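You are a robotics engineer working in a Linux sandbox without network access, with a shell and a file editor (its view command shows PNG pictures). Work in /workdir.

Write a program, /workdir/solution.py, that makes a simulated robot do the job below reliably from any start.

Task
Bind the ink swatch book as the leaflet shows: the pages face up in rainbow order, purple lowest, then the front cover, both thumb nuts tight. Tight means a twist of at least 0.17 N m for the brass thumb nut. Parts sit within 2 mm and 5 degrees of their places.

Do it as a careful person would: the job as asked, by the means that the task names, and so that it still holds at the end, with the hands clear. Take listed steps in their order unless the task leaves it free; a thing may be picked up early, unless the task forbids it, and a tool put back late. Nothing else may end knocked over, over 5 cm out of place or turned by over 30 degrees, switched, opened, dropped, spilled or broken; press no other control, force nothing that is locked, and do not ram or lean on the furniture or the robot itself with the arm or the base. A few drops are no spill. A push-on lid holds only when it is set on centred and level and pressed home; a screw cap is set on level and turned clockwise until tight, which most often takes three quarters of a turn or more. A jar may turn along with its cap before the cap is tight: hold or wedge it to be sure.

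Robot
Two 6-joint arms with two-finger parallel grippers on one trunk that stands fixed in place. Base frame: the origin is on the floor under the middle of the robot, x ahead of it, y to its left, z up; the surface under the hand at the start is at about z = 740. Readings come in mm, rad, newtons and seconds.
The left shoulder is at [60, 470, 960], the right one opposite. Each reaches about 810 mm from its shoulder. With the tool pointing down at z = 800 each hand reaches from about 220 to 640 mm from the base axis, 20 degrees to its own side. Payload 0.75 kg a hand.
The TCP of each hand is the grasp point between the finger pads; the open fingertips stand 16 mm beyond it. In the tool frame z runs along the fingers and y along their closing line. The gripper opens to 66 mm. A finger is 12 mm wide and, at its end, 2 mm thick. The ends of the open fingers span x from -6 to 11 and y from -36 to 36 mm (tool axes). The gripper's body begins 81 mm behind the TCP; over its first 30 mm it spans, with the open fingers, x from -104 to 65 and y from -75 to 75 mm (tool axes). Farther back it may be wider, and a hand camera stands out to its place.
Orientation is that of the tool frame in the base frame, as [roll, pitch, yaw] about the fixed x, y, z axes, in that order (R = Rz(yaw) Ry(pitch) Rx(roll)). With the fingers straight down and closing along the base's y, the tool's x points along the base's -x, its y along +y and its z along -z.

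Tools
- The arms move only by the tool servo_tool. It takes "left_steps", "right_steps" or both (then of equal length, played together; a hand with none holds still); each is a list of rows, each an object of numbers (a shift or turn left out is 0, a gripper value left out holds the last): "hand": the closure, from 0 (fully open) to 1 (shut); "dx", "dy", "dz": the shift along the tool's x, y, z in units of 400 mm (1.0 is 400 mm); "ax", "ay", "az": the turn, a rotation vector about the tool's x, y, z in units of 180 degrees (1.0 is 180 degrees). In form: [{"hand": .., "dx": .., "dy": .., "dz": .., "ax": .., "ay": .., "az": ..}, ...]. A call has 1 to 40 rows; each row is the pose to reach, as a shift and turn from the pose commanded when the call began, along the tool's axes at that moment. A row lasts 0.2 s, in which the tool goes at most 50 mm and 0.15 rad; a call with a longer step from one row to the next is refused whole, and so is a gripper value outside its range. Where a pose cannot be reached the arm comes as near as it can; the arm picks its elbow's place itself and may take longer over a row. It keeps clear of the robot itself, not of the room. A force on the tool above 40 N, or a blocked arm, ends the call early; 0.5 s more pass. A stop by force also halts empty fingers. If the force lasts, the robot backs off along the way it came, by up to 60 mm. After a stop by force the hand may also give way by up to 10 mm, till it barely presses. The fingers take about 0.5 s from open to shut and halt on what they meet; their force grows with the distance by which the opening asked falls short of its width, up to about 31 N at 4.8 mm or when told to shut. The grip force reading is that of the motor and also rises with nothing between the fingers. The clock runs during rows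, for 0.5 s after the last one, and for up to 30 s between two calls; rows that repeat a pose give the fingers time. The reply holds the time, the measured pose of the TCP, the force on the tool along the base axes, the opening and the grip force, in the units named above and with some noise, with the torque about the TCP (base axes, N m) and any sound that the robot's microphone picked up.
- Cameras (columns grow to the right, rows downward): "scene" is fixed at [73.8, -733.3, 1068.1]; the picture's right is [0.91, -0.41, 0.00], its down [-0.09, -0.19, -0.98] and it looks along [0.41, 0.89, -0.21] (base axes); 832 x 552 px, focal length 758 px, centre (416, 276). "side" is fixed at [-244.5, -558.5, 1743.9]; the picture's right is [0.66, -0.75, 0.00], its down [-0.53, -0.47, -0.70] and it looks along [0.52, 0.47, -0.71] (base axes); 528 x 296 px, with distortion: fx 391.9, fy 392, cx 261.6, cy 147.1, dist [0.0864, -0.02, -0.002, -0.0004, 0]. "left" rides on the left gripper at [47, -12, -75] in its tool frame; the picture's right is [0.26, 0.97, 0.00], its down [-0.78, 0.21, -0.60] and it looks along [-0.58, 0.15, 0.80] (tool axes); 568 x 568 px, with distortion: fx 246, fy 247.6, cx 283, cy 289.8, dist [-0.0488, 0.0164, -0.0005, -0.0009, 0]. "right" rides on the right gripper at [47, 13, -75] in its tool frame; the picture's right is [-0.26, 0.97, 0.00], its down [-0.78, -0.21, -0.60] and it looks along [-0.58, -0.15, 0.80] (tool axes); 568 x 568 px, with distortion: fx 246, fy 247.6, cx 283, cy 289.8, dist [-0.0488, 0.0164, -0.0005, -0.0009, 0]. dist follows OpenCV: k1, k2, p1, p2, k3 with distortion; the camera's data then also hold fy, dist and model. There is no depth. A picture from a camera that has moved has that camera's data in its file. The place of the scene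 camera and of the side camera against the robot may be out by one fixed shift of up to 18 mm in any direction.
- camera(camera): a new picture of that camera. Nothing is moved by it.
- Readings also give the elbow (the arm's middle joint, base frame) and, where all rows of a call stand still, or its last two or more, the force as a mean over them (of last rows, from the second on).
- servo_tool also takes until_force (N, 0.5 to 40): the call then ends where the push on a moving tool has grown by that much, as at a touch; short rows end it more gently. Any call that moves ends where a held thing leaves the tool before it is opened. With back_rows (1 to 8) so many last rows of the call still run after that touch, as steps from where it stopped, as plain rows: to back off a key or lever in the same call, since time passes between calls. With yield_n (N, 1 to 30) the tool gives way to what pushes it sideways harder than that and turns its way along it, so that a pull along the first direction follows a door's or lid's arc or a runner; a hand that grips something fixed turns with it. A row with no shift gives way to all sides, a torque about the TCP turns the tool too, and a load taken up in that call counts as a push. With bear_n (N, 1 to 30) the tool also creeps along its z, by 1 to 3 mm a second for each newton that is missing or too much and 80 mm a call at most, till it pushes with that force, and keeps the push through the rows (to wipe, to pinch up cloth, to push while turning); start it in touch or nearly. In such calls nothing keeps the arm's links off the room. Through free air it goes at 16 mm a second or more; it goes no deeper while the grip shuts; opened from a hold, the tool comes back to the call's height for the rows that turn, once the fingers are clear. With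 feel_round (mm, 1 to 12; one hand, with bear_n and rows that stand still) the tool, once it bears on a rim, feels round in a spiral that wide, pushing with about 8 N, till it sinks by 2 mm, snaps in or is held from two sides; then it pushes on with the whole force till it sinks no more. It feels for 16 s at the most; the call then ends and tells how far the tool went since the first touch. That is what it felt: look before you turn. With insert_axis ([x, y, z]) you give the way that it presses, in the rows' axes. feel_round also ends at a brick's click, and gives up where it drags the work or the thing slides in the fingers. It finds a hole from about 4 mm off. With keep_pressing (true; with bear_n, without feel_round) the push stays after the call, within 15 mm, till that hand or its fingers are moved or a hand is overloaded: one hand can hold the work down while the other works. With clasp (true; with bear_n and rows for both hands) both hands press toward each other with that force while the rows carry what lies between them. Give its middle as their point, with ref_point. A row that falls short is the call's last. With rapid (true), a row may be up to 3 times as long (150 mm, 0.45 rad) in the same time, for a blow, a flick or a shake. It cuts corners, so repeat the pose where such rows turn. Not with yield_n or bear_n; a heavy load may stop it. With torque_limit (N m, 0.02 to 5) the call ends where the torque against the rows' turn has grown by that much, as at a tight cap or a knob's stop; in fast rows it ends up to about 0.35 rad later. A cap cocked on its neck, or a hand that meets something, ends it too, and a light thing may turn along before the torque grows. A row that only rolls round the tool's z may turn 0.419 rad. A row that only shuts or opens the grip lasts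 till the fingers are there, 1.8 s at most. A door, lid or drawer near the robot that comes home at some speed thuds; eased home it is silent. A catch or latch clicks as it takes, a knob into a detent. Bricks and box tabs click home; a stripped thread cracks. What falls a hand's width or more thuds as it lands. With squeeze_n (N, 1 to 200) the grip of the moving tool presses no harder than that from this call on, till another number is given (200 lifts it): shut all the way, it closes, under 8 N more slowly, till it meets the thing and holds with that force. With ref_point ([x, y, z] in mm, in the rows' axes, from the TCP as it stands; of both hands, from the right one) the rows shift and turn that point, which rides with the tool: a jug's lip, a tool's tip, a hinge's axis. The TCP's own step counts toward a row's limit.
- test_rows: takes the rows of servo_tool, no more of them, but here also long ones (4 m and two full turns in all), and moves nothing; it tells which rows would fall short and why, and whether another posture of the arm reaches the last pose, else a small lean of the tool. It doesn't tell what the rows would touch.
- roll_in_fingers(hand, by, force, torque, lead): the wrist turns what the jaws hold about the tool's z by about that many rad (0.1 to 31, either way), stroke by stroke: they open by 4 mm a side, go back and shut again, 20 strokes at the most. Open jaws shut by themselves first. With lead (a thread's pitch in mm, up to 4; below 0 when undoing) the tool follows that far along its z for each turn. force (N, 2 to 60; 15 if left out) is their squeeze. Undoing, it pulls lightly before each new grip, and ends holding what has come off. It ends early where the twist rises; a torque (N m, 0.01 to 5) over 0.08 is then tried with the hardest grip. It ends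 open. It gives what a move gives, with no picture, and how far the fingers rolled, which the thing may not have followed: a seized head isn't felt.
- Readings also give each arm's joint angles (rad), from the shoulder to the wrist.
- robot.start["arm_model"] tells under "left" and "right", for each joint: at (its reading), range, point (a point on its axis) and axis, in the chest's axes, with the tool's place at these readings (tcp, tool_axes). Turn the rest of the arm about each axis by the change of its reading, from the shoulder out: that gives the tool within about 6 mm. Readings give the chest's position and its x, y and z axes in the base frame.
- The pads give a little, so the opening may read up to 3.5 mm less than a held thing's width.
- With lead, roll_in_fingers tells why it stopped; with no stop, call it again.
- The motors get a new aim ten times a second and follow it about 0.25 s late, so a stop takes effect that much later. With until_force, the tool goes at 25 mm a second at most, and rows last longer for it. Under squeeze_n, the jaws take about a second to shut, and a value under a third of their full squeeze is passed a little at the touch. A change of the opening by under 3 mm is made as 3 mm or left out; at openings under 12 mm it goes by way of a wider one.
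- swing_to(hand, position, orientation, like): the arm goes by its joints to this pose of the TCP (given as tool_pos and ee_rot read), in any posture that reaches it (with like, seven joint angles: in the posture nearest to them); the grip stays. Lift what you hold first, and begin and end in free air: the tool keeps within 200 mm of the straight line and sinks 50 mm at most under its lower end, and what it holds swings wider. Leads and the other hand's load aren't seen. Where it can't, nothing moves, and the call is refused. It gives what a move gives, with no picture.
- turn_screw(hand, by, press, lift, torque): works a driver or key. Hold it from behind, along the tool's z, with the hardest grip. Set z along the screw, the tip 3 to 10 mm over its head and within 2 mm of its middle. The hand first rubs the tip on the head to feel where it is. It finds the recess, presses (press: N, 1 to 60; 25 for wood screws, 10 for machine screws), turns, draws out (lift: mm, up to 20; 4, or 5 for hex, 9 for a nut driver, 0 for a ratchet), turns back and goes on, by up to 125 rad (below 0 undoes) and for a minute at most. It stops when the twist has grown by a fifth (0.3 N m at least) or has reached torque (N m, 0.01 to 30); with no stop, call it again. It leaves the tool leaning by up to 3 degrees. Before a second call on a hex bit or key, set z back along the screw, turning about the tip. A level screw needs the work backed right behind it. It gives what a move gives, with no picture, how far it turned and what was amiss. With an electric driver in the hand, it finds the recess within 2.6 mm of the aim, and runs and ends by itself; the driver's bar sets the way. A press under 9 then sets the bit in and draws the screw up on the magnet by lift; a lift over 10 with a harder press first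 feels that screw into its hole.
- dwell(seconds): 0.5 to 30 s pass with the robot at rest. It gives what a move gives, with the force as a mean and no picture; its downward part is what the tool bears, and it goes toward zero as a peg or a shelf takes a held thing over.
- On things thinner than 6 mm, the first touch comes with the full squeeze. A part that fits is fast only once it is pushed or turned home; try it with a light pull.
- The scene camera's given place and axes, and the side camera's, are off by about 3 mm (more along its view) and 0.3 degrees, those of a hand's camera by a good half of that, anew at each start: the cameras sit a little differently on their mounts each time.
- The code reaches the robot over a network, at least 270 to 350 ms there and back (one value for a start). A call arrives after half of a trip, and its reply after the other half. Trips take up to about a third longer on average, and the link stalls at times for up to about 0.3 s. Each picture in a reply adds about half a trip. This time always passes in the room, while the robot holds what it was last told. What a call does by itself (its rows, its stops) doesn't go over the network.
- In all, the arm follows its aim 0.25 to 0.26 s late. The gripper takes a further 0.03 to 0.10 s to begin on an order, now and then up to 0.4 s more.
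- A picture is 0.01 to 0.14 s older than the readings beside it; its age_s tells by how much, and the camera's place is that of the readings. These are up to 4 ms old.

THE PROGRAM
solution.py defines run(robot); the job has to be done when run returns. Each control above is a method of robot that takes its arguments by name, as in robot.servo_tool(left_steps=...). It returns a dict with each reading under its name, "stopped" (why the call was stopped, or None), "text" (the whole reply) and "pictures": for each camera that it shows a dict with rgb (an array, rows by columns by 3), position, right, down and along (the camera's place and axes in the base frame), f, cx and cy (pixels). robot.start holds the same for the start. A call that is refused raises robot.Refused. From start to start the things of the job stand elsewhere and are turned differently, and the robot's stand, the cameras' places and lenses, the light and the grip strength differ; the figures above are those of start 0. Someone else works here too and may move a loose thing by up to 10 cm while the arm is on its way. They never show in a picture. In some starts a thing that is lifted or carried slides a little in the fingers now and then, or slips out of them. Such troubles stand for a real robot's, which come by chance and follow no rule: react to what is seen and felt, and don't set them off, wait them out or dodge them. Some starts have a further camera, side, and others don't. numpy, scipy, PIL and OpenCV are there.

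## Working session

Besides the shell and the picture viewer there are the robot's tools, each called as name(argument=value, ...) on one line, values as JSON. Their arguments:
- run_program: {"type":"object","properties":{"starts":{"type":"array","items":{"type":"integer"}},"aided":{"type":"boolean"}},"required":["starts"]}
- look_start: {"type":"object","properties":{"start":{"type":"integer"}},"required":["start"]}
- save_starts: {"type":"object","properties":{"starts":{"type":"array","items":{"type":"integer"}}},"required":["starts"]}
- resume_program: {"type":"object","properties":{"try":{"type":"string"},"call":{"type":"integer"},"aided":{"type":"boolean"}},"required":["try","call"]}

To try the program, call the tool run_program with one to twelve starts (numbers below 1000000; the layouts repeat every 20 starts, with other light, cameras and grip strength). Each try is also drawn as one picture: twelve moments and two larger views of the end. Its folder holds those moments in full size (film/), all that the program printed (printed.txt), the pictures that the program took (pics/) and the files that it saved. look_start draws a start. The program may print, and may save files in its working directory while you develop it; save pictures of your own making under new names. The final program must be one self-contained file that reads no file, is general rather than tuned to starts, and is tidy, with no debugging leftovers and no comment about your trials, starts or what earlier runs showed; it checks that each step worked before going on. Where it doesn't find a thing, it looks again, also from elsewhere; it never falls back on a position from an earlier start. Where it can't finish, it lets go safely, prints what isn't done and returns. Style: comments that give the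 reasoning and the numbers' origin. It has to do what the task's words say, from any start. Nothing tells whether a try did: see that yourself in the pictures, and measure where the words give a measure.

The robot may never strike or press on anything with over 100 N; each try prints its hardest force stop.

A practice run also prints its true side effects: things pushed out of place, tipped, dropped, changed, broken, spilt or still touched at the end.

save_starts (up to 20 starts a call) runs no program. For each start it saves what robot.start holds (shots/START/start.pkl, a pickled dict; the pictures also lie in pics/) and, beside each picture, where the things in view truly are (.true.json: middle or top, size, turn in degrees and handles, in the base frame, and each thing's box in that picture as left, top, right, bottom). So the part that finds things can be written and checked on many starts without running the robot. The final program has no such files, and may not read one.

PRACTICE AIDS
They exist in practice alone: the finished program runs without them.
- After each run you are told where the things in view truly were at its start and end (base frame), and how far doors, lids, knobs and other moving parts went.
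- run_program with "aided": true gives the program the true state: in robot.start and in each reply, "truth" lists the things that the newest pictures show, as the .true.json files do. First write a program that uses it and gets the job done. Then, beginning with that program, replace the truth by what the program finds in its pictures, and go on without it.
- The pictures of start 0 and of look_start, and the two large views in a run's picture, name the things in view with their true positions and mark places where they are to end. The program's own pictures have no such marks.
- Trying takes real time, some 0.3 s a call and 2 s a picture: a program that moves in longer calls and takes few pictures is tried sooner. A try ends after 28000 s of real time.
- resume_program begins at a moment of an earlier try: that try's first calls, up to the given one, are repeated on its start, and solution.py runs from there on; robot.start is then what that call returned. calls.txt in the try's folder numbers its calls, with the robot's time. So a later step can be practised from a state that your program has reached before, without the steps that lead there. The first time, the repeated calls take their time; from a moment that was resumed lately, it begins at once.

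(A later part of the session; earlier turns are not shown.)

View /workdir/tmp/sheet_left.png

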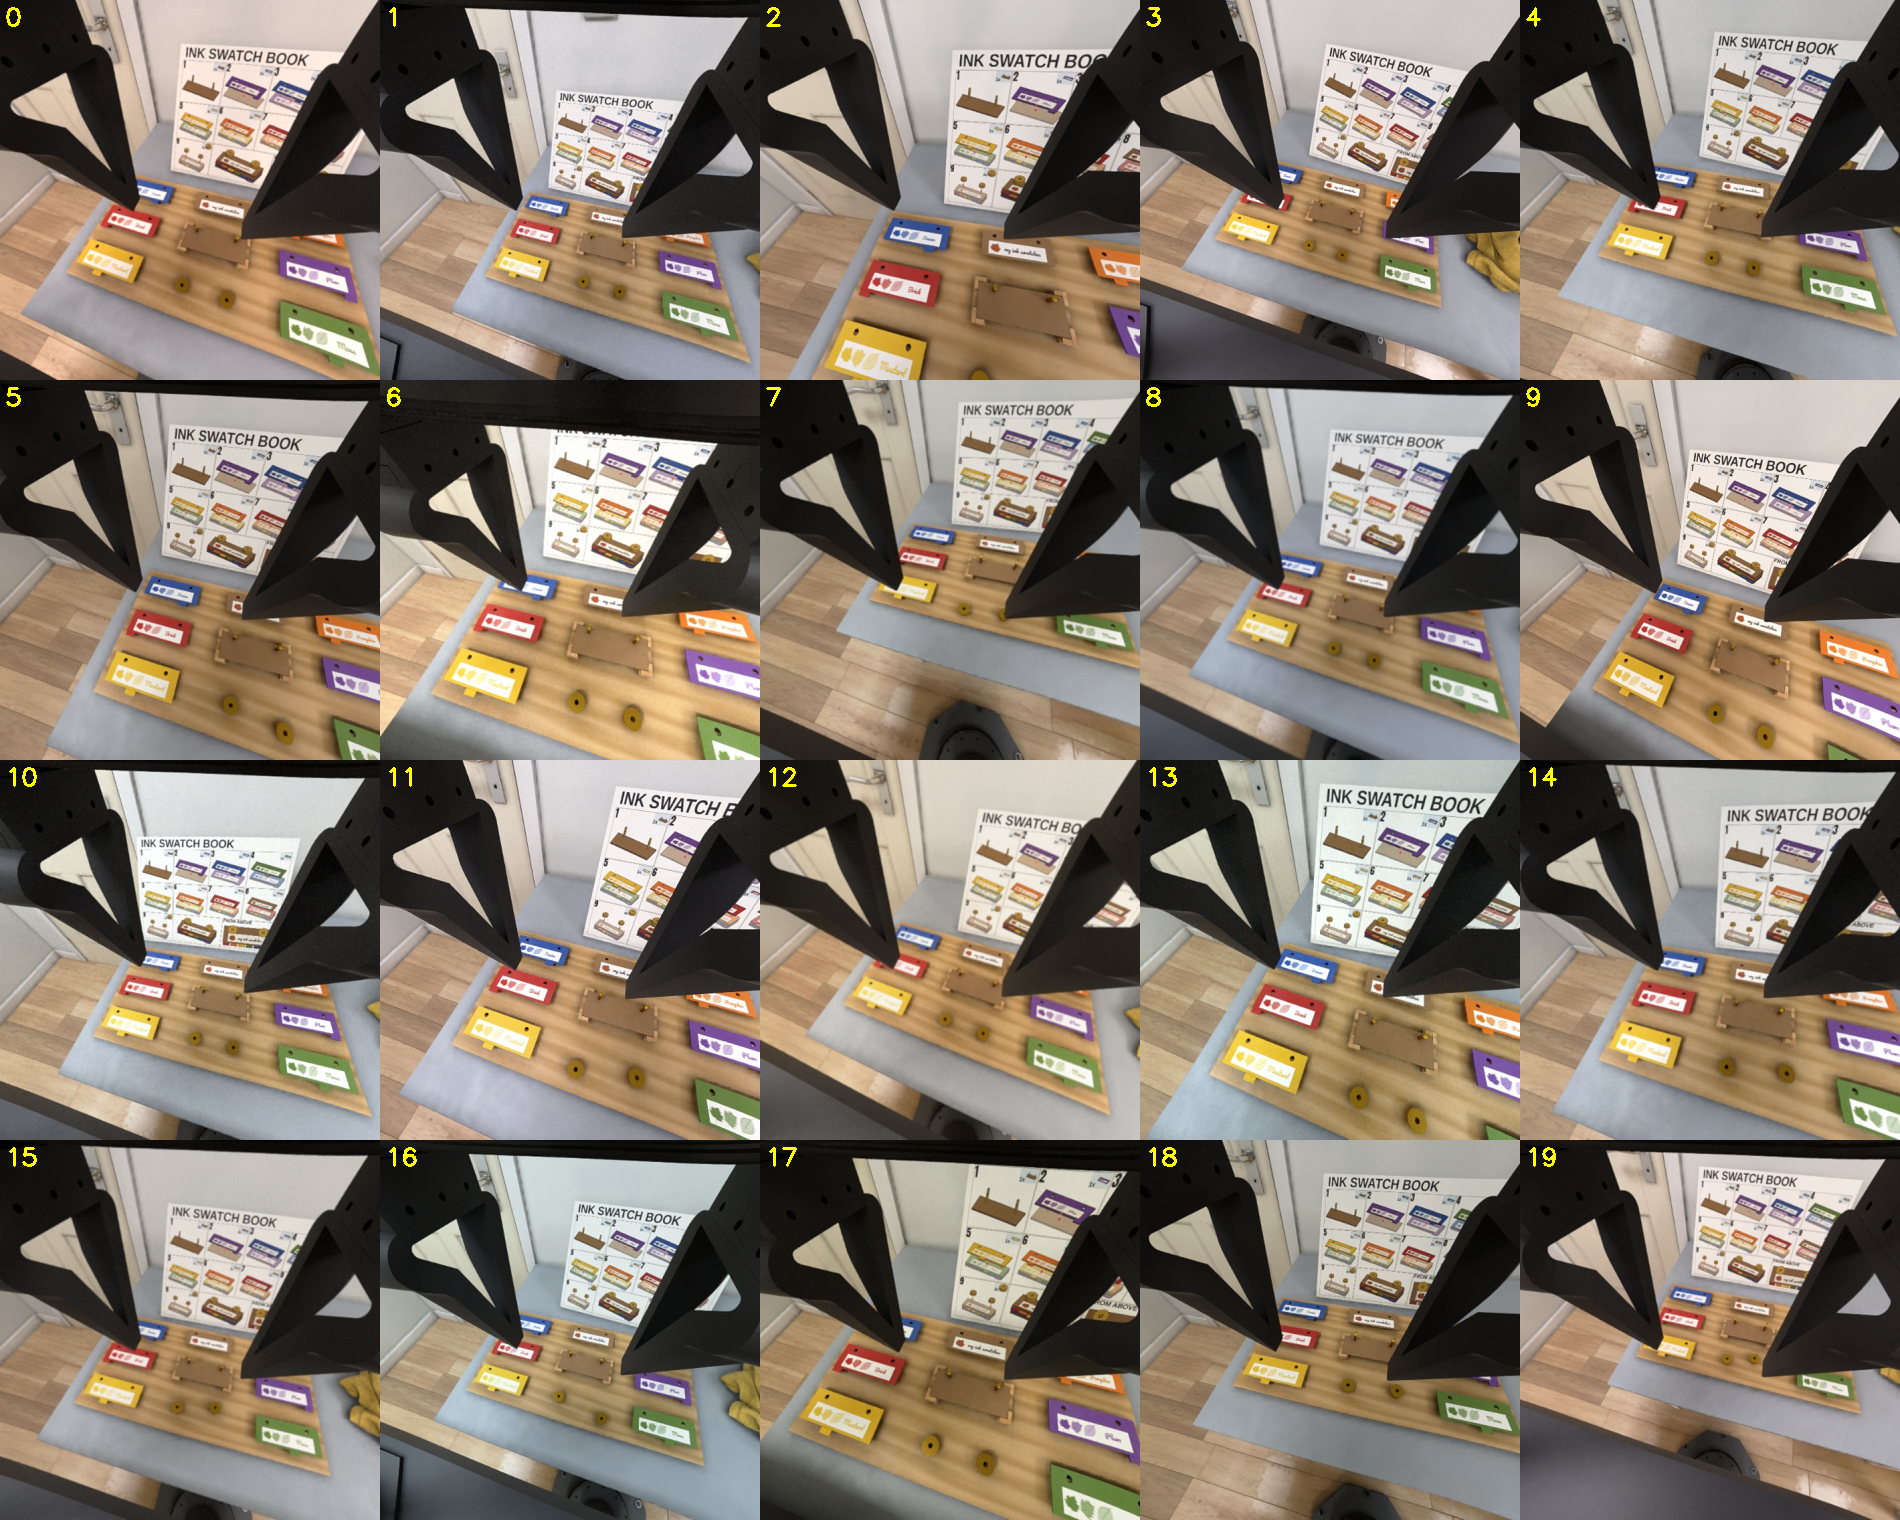

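View /workdir/tmp/sheet_scene.png

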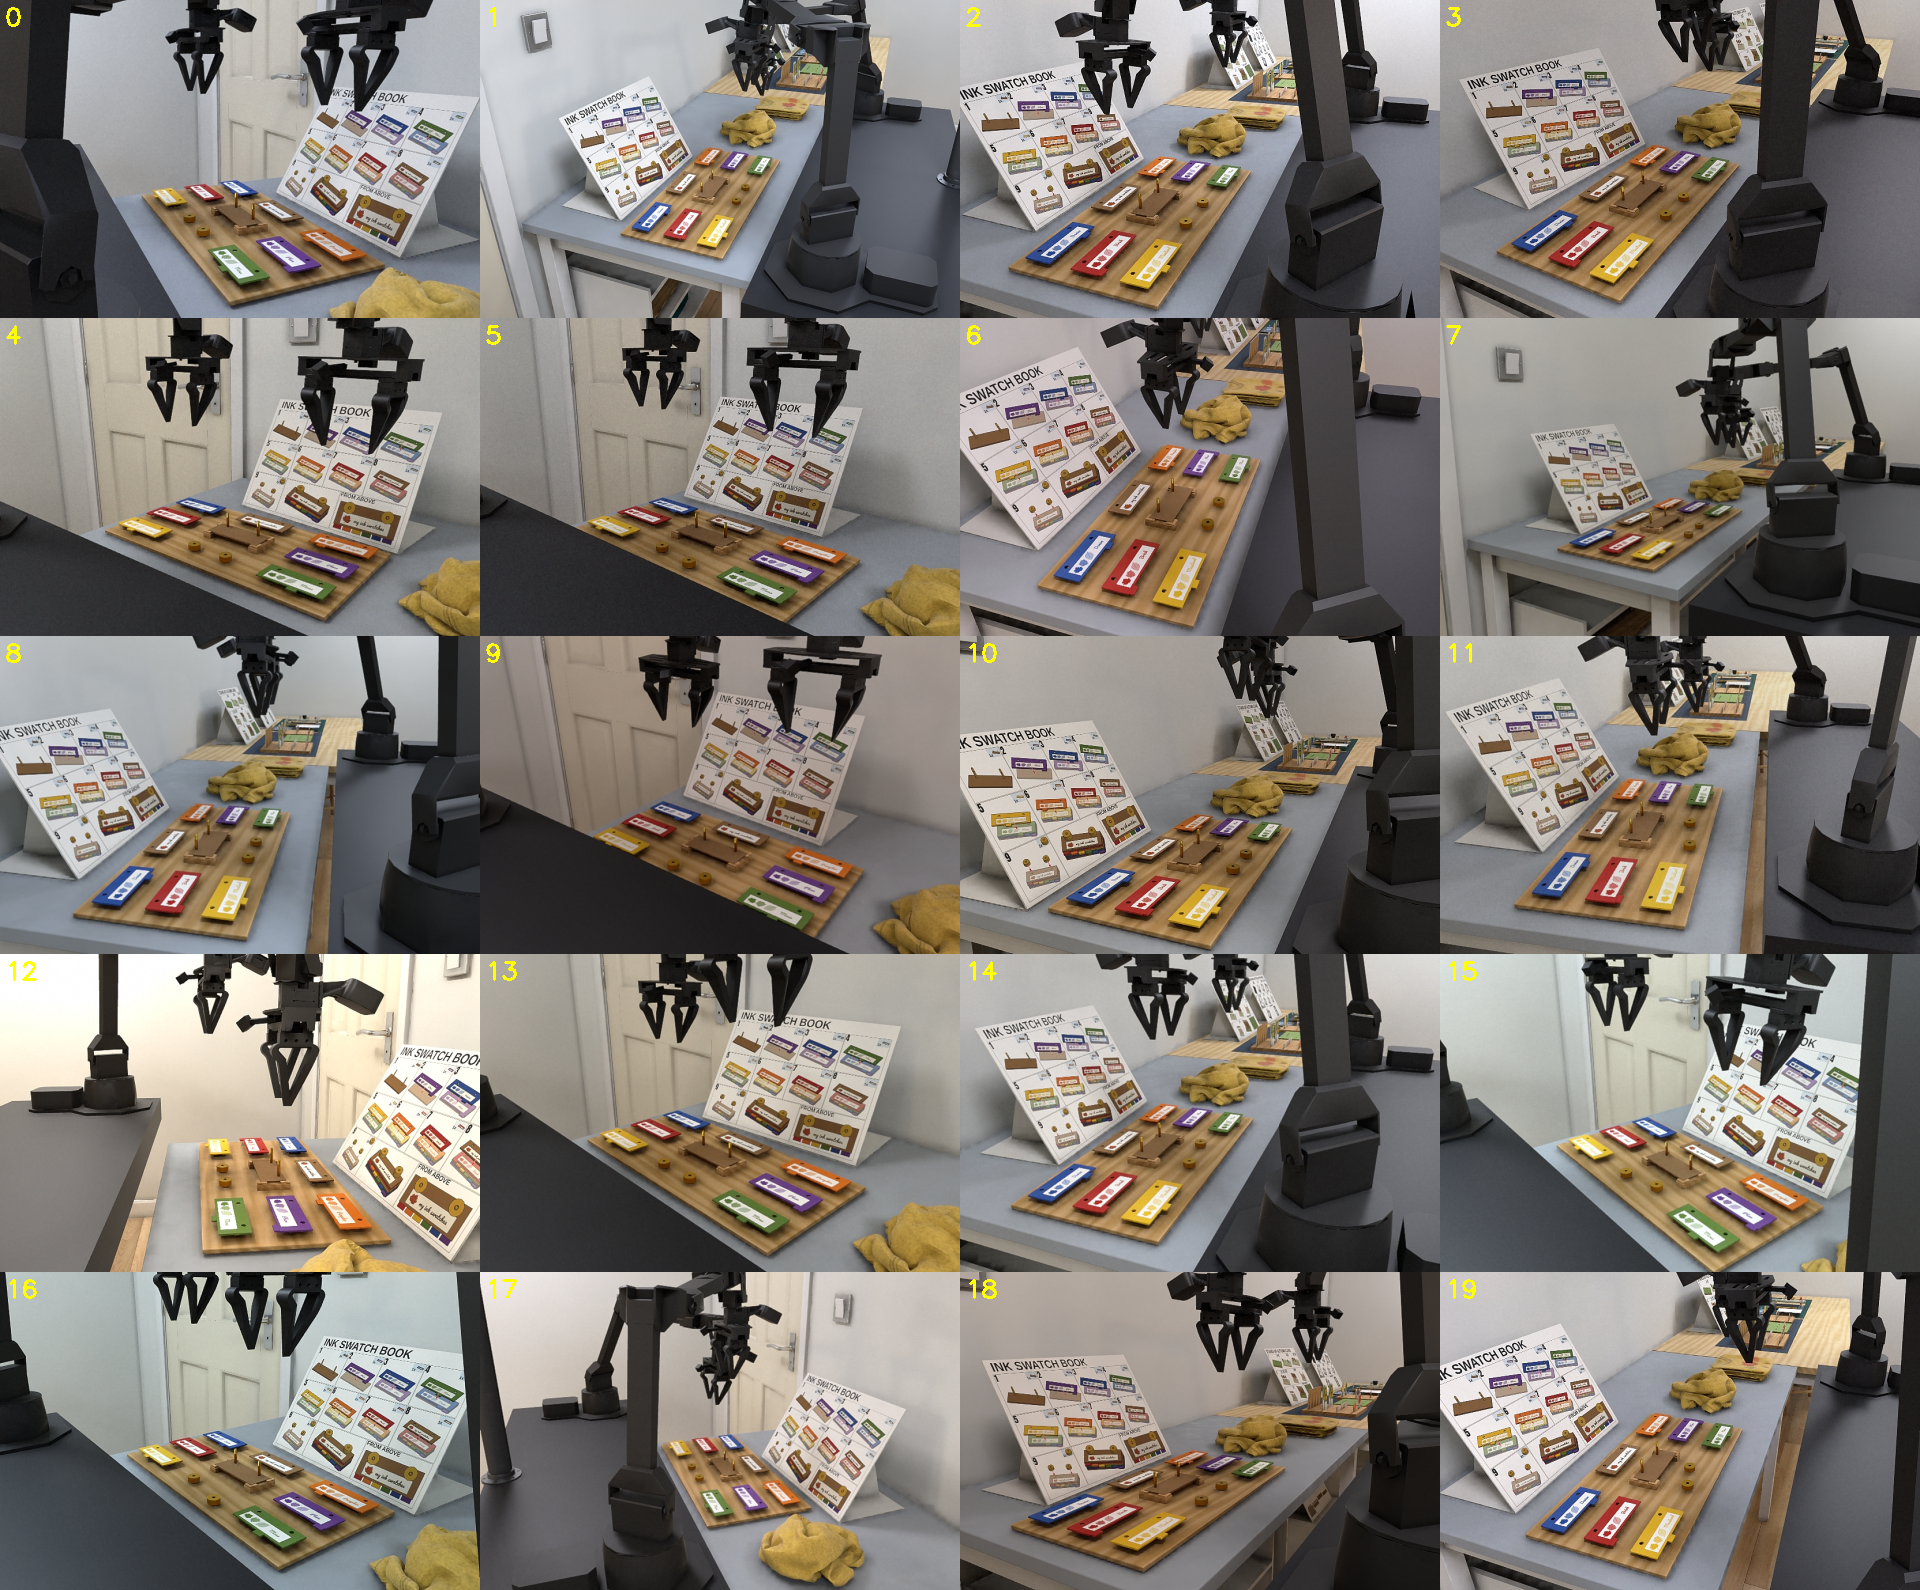

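```bash
cd /workdir; cat > tmp/c.py <<'E'
import pickle,cv2,numpy as np
from scipy.spatial.transform import Rotation as Ro
np.set_printoptions(precision=3,suppress=True,linewidth=200)
for i in range(20):
    s=pickle.load(open(f'shots/{i}/start.pkl','rb'))
    out=[]
    for h in ('left','right'):
        R=Ro.from_euler('xyz',s[h+'_ee_rot']).as_matrix();p=np.array(s[h+'_tool_pos']);c=s['pictures'][h]
        out+=[np.round(R.T@(c['position']-p),1),R.T@c['along'],R.T@c['right']]
    print(i,*out,c['f'],c['cx'],c['dist'][:2], s['pictures'].get('side',{}).get('position'))
E
python3 tmp/c.py
```

```text
0 [ 46.7 -11.3 -75.8] [-0.577  0.152  0.802] [0.256 0.967 0.002] [ 47.4  13.9 -74.7] [-0.576 -0.154  0.803] [-0.256  0.967  0.001] 246.0 283.0 [-0.049  0.016] [-244.5 -558.5 1743.9]
1 [ 46.  -12.  -75.7] [-0.577  0.152  0.802] [0.256 0.967 0.001] [ 46.7  13.6 -74.9] [-0.578 -0.154  0.802] [-0.256  0.967  0.   ] 246.0 283.0 [-0.049  0.016] [ -74.1 -244.9 1510.1]
2 [ 47.9 -13.  -75.9] [-0.578  0.153  0.802] [ 0.255  0.967 -0.   ] [ 47.4  11.4 -74.9] [-0.576 -0.153  0.803] [-0.256  0.967  0.   ] 246.0 283.0 [-0.049  0.016] [ 187.5 -544.  1324.9]
3 [ 46.9 -11.3 -75.8] [-0.576  0.153  0.803] [0.258 0.966 0.   ] [ 47.7  14.  -74.8] [-0.577 -0.152  0.802] [-0.254  0.967  0.001] 246.0 283.0 [-0.049  0.016] [ 699.5 -331.1 1420.8]
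4 [ 48.  -11.7 -75.7] [-0.577  0.152  0.802] [0.256 0.967 0.001] [ 48.5  12.4 -74.9] [-0.577 -0.153  0.802] [-0.255  0.967  0.001] 246.0 283.0 [-0.049  0.016] [ 266.1  739.3 1453. ]
5 [ 45.8 -12.8 -75.7] [-0.578  0.154  0.802] [ 0.256  0.967 -0.001] [ 46.3  13.  -74.8] [-0.578 -0.151  0.802] [-0.255  0.967 -0.002] 246.0 283.0 [-0.049  0.016] [ -67.2  987.3 1583.5]
6 [ 46.9 -13.8 -76. ] [-0.577  0.152  0.802] [0.255 0.967 0.   ] [ 45.8  11.8 -75.1] [-0.576 -0.154  0.803] [-0.257  0.966  0.   ] 246.0 283.0 [-0.049  0.016] [ -79.2 -367.9 1576.8]
7 [ 45.8 -12.5 -75.9] [-0.578  0.153  0.802] [0.256 0.967 0.   ] [ 45.8  13.1 -75. ] [-0.577 -0.153  0.803] [-0.257  0.967 -0.   ] 246.0 283.0 [-0.049  0.016] [-105.1 1103.8 1967.1]
8 [ 47.9 -12.  -75.8] [-0.577  0.155  0.802] [ 0.256  0.967 -0.002] [ 48.3  12.7 -75.1] [-0.577 -0.152  0.802] [-0.256  0.967 -0.002] 246.0 283.0 [-0.049  0.016] [ -37.4 -302.7 1476.7]
9 [ 46.1 -12.  -76. ] [-0.576  0.154  0.803] [ 0.256  0.967 -0.001] [ 46.8  13.8 -74.9] [-0.577 -0.152  0.802] [-0.257  0.966 -0.001] 246.0 283.0 [-0.049  0.016] [  76.4  703.8 1310. ]
10 [ 48.  -12.7 -75.7] [-0.577  0.153  0.802] [ 0.256  0.967 -0.001] [ 47.4  11.7 -75.4] [-0.576 -0.152  0.803] [-0.256  0.967 -0.   ] 246.0 283.0 [-0.049  0.016] [ 698.3  611.5 1461.6]
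11 [ 46.  -12.8 -76. ] [-0.576  0.154  0.803] [ 0.256  0.967 -0.002] [ 45.9  13.2 -74.9] [-0.575 -0.152  0.804] [-0.257  0.967 -0.   ] 246.0 283.0 [-0.049  0.016] [-396.2 -435.  1545.9]
12 [ 46.5 -11.5 -76.2] [-0.576  0.153  0.803] [0.257 0.966 0.   ] [ 47.4  13.5 -75. ] [-0.576 -0.152  0.803] [-0.255  0.967  0.   ] 246.0 283.0 [-0.049  0.016] [ 667.3  515.6 1587.9]
13 [ 46.3 -12.  -76.1] [-0.576  0.152  0.803] [ 0.254  0.967 -0.   ] [ 46.8  13.4 -75.1] [-0.577 -0.152  0.802] [-0.256  0.967 -0.   ] 246.0 283.0 [-0.049  0.016] [ 113.4  776.2 1336.3]
14 [ 46.7 -11.7 -75.5] [-0.578  0.152  0.802] [0.254 0.967 0.   ] [ 47.3  13.7 -74.9] [-0.577 -0.153  0.802] [-0.257  0.966  0.   ] 246.0 283.0 [-0.049  0.016] [ 635.6  704.5 1442.8]
15 [ 46.  -12.6 -76. ] [-0.577  0.153  0.803] [ 0.255  0.967 -0.001] [ 46.2  12.9 -75. ] [-0.577 -0.152  0.802] [-0.256  0.967 -0.001] 246.0 283.0 [-0.049  0.016] [ 457.4  765.9 1381.6]
16 [ 48.1 -12.  -75.8] [-0.577  0.153  0.802] [0.257 0.966 0.001] [ 47.9  12.5 -74.8] [-0.576 -0.152  0.803] [-0.256  0.967 -0.   ] 246.0 283.0 [-0.049  0.016] [ 191.7  690.6 1534.2]
17 [ 47.5 -13.6 -75.9] [-0.577  0.152  0.802] [0.256 0.967 0.001] [ 46.9  11.6 -75.1] [-0.577 -0.152  0.803] [-0.256  0.967 -0.001] 246.0 283.0 [-0.049  0.016] [ 477.3 1024.2 1525. ]
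18 [ 48.5 -11.7 -76. ] [-0.578  0.153  0.802] [ 0.256  0.967 -0.   ] [ 48.3  12.5 -74.8] [-0.577 -0.153  0.802] [-0.256  0.967  0.001] 246.0 283.0 [-0.049  0.016] [ 660.1 -324.9 1546.5]
19 [ 46.3 -11.8 -75.9] [-0.576  0.152  0.803] [0.257 0.967 0.002] [ 47.   13.8 -74.9] [-0.577 -0.153  0.802] [-0.255  0.967  0.001] 246.0 283.0 [-0.049  0.016] [ 618.8  925.1 1602.7]
```

```bash
cd /workdir; cat > tmp/c.py <<'E'
import pickle,cv2,numpy as np
rows=[]
for cam in ('left','right'):
    ims=[]
    for i in (3,10,6):
        s=pickle.load(open(f'shots/{i}/start.pkl','rb'))
        im=s['pictures'][cam]['rgb'][:,:,::-1]
        im=(255*(im/255.)**0.6).astype(np.uint8).copy()
        cv2.putText(im,str(i),(5,25),0,0.8,(0,255,255),2)
        ims.append(im)
    rows.append(np.hstack(ims))
cv2.imwrite('tmp/a.png',np.vstack(rows))
E
python3 tmp/c.py
```

```text
(no output)
```

View /workdir/tmp/a.png

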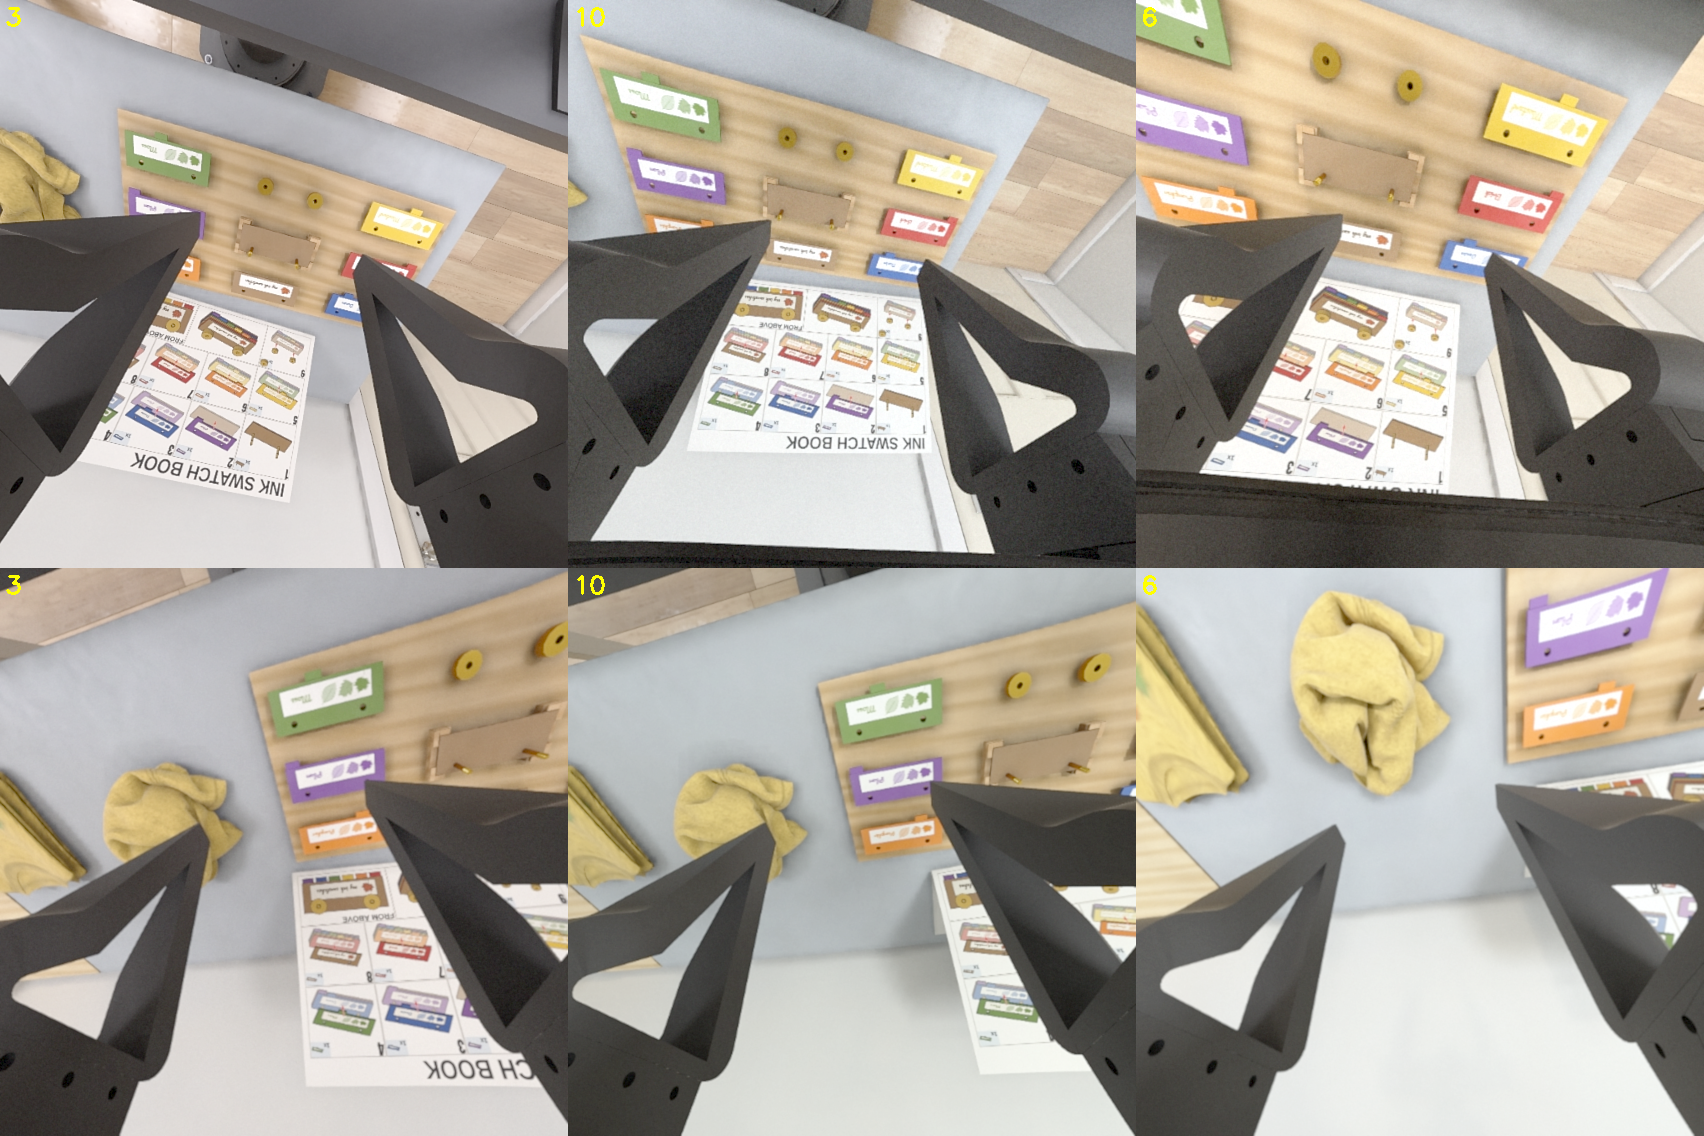

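```bash
cd /workdir; mkdir -p dev; cat > dev/lib0.py <<'E'
import pickle, numpy as np, cv2, time
from scipy.spatial.transform import Rotation as Ro
np.set_printoptions(precision=2,suppress=True,linewidth=200)
def rot(v): return Ro.from_rotvec(v).as_matrix()
def down(yaw): return Ro.from_euler('xyz',[np.pi,0,yaw]).as_matrix()
class X:
    def __init__(s,robot):
        s.r=robot; s.last=robot.start; s.log=[]; s.cmd={}
        for h in('left','right'):
            p,R=s.pose(h); s.cmd[h]=(p,R)
    def pose(s,h):
        return np.array(s.last[h+'_tool_pos'],float),Ro.from_euler('xyz',s.last[h+'_ee_rot']).as_matrix()
    def call(s,name,tag='',**k):
        r=getattr(s.r,name)(**k)
        if 'left_tool_pos' in r: s.last=r
        s.log.append((name,tag,k,{a:b for a,b in r.items()},dict(s.cmd)))
        return r
    def show(s,h,tag=''):
        p,R=s.pose(h); cp,cR=s.cmd[h]; r=s.last
        print(f"{tag:10s} t={r['time_s']:.1f} cmd {cp} err {p-cp} rot {np.degrees(Ro.from_matrix(R@cR.T).as_rotvec())} F {r[h+'_ft_force']} M {r[h+'_moment']} w {r[h+'_gripper_width']} g {r[h+'_grip_force']} q {r[h+'_joint angles']} {r['stopped']}")
    def go(s,h,p=None,R=None,step=30,hold=0,hand=None,tag='',**k):
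        p0,R0=s.cmd[h]; p=p0 if p is None else np.array(p,float); R=R0 if R is None else R
        d=R0.T@(p-p0); a=Ro.from_matrix(R0.T@R).as_rotvec()
        n=int(max(1,np.ceil(np.linalg.norm(d)/step),np.ceil(np.linalg.norm(a)/0.12)))
        rows=[]
        for f in list(np.arange(1,n+1)/n)+[1]*hold:
            row=dict(zip(('dx','dy','dz','ax','ay','az'),map(float,np.r_[d*f/400,a*f/np.pi])))
            if hand is not None: row['hand']=hand
            rows.append(row)
        s.cmd[h]=(p,R)
        r=s.call('servo_tool',tag,**{h+'_steps':rows},**k); s.show(h,tag); return r
    def settle(s,h,p,R,n=2,tag=''):
        p=np.array(p,float)
        for i in range(n):
            q,Q=s.pose(h); cp,cR=s.cmd[h]
            s.go(h,cp+p-q,R@Q.T@cR,tag=tag)
    def pic(s,c,tag=''):
        return s.call('camera',tag,camera=c)
    def save(s): pickle.dump(s.log,open('log.pkl','wb'))
E
cat > dev/e1.py <<'E'
def run(robot):
    x=X(robot); h='left'
    try:
        A=down(np.pi/2)
        r=x.go(h,[420,60,920],A,tag='over')
        print(r['text']); print(list(r['pictures']), r.keys())
        x.pic(h,'book920')
        for z in (870,835,820):
            x.go(h,[420,35,z+8],A,tag='d'); x.settle(h,[420,35,z],A,1); x.pic(h,f'book{z}')
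        x.pic('scene')
        for ax in range(3):
            for d in [1]*8+[-1]*12:
                p=x.cmd[h][0].copy(); p[ax]+=d; x.go(h,p,tag=f'ax{ax} {d}')
        x.go(h,[420,35,880],A)
        x.go(h,[328,225,860],A); x.pic(h,'y860')
        x.go(h,[328,225,810],A); x.settle(h,[328,225,800],A,1); x.pic(h,'y800')
        x.go(h,hand=1.0,hold=3); x.pic(h,'shut')
        x.go(h,hand=0.5,hold=3); x.pic(h,'half')
        x.go(h,hand=0.0,hold=3); x.pic(h,'open')
        x.go(h,[332,75,850],A); x.go(h,[332,75,800],A); x.pic(h,'nut')
        x.go(h,[332,75,900],A)
    finally: x.save()
E
cat dev/lib0.py dev/e1.py > solution.py
```

```text
(no output)
```

run_program(starts=[0])

```text
start 0: the program ran to its end; ended at 92 s after 88 calls; force stops 0; side effects: none; picture: runs/002_start0/film.png
truly, at the start (base frame, mm): purple swatch page middle [416.0, -155.0, 761.0], turned -90.0 degrees; blue swatch page middle [504.0, 225.0, 761.0], turned -90.0 degrees; green swatch page middle [328.0, -155.0, 761.0], turned -90.0 degrees; yellow swatch page middle [328.0, 225.0, 761.0], turned -90.0 degrees; orange swatch page middle [504.0, -155.0, 761.0], turned -90.0 degrees; red swatch page middle [416.0, 225.0, 761.0], turned -90.0 degrees; front cover middle [512.0, 35.0, 761.0], turned -90.0 degrees; brass thumb nut middle [332.0, 75.0, 757.0], turned -90.0 degrees; brass thumb nut middle [332.0, -5.0, 757.0], turned -90.0 degrees; back cover with posts middle [420.0, 35.0, 780.0], turned -90.0 degrees; leaf-stamped t-shirt middle [448.0, -406.0, 770.0], its own corners (two of the hem, then the upper outer ends) [[467.0, -358.0, 742.0], [462.0, -423.0, 741.0], [465.0, -490.0, 741.0], [409.0, -344.0, 741.0]], the middle of its top edge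 [437.0, -459.0, 767.0], 21% lying open; swatch book board middle [420.0, 35.0, 753.0], turned -90.0 degrees; leaflet middle [696.0, -10.0, 873.0], turned -90.0 degrees
truly, at the end (base frame, mm): purple swatch page middle [416.0, -155.0, 761.0], turned -90.0 degrees; blue swatch page middle [504.0, 225.0, 761.0], turned -90.0 degrees; green swatch page middle [328.0, -155.0, 761.0], turned -90.0 degrees; yellow swatch page middle [328.0, 225.0, 761.0], turned -90.0 degrees; orange swatch page middle [504.0, -155.0, 761.0], turned -90.0 degrees; red swatch page middle [416.0, 225.0, 761.0], turned -90.0 degrees; front cover middle [512.0, 35.0, 761.0], turned -90.0 degrees; brass thumb nut middle [332.0, 75.0, 757.0], turned -90.0 degrees; brass thumb nut middle [332.0, -5.0, 757.0], turned -90.0 degrees; back cover with posts middle [420.0, 35.0, 780.0], turned -90.0 degrees; swatch book board middle [420.0, 35.0, 753.0], turned -90.0 degrees; leaf-stamped t-shirt middle [448.0, -406.0, 770.0], its own corners (two of the hem, then the upper outer ends) [[467.0, -358.0, 742.0], [462.0, -423.0, 741.0], [465.0, -490.0, 741.0], [409.0, -344.0, 741.0]], the middle of its top edge [437.0, -459.0, 767.0], 21% lying open; leaflet middle [696.0, -10.0, 873.0], turned -90.0 degrees
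 31.8 814.1] err [ 1.7 -1.6  7. ] rot [-0.46 -0.17  0.02] F [0.6, 0.1, 1.2] M [0.1, 0.04, -0.02] w 66.0 g 0.0 q [0.888, 0.918, 0.0, 0.902, 0.002, 1.318, -0.684] None
ax2 -1     t=71.6 cmd [414.5  31.8 813.1] err [ 2.  -2.1  7.5] rot [-0.57 -0.3   0.02] F [1.1, -1.5, 2.2] M [0.05, 0.05, 0.01] w 66.0 g 0.2 q [0.888, 0.918, 0.0, 0.904, 0.002, 1.314, -0.684] None
ax2 -1     t=72.6 cmd [414.5  31.8 812.1] err [ 1.9 -2.1  8.2] rot [-0.57 -0.3   0.02] F [0.2, -1.0, 1.6] M [0.06, 0.02, -0.01] w 66.0 g 0.0 q [0.89, 0.918, 0.0, 0.904, 0.002, 1.312, -0.684] None
           t=74.0 cmd [420.  35. 880.] err [ -2.    1.4 -19.9] rot [1.43 1.41 0.03] F [-0.5, 0.3, -0.7] M [-0.03, -0.06, 0.01] w 66.0 g 0.1 q [0.88, 0.899, 0.0, 0.806, 0.003, 1.47, -0.691] None
           t=76.4 cmd [328. 225. 860.] err [-0.8 -1.9 -4.1] rot [0.23 0.66 0.01] F [2.7, -2.3, -0.6] M [0.02, 0.01, 0.01] w 66.0 g 0.0 q [0.744, 0.236, 0.0, 1.988, 0.005, 0.932, -0.833] None
           t=78.0 cmd [328. 225. 810.] err [ 2.5 -3.4  8.3] rot [-0.92 -0.61  0.02] F [0.5, -0.6, 1.8] M [0.08, 0.09, -0.04] w 66.0 g 0.1 q [0.74, 0.312, 0.0, 2.03, 0.007, 0.782, -0.836] None
           t=79.0 cmd [325.5 228.4 791.7] err [ 3.2 -3.9  7.9] rot [-1.09 -0.7   0.03] F [0.4, 0.0, 1.1] M [0.04, 0.08, 0.0] w 66.0 g 0.1 q [0.74, 0.356, 0.0, 2.042, 0.0, 0.74, -0.833] None
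           t=81.5 cmd [325.5 228.4 791.7] err [ 2.6 -3.2  6. ] rot [-0.86 -0.51 -0.09] F [0.6, 0.0, 0.7] M [-0.03, -0.03, 0.0] w 0.0 g 23.9 q [0.74, 0.361, 0.0, 2.044, -0.002, 0.738, -0.833] None
           t=83.7 cmd [325.5 228.4 791.7] err [ 2.6 -2.8  5.8] rot [-0.75 -0.64 -0.09] F [0.6, 0.7, 0.9] M [0.03, 0.03, -0.01] w 33.0 g 0.1 q [0.74, 0.361, 0.0, 2.044, -0.003, 0.738, -0.829] None
           t=86.0 cmd [325.5 228.4 791.7] err [ 1.9 -3.1  5.4] rot [-0.92 -0.4   0.03] F [-0.3, -0.3, 1.4] M [0.06, 0.02, -0.02] w 66.0 g 0.1 q [0.74, 0.363, 0.0, 2.044, 0.003, 0.738, -0.834] None
           t=88.4 cmd [332.  75. 850.] err [-0.6  2.   5.2] rot [-0.57 -0.21 -0.1 ] F [-2.0, 2.8, 1.1] M [-0.08, -0.01, 0.0] w 66.0 g 0.1 q [0.965, 0.543, 0.0, 1.482, 0.003, 1.108, -0.611] None
           t=89.6 cmd [332.  75. 800.] err [ 2.7 -2.8  9.4] rot [-0.92 -0.43 -0.1 ] F [-0.4, -0.5, 1.5] M [0.05, 0.05, 0.0] w 66.0 g 0.0 q [0.965, 0.632, 0.0, 1.494, 0.002, 1.002, -0.609] None
           t=91.7 cmd [332.  75. 900.] err [ -2.    2.3 -13.5] rot [ 1.09  1.01 -0.21] F [-0.5, 0.2, -0.9] M [-0.06, -0.04, 0.05] w 66.0 g 0.1 q [0.967, 0.518, 0.0, 1.408, 0.003, 1.239, -0.607] None
```

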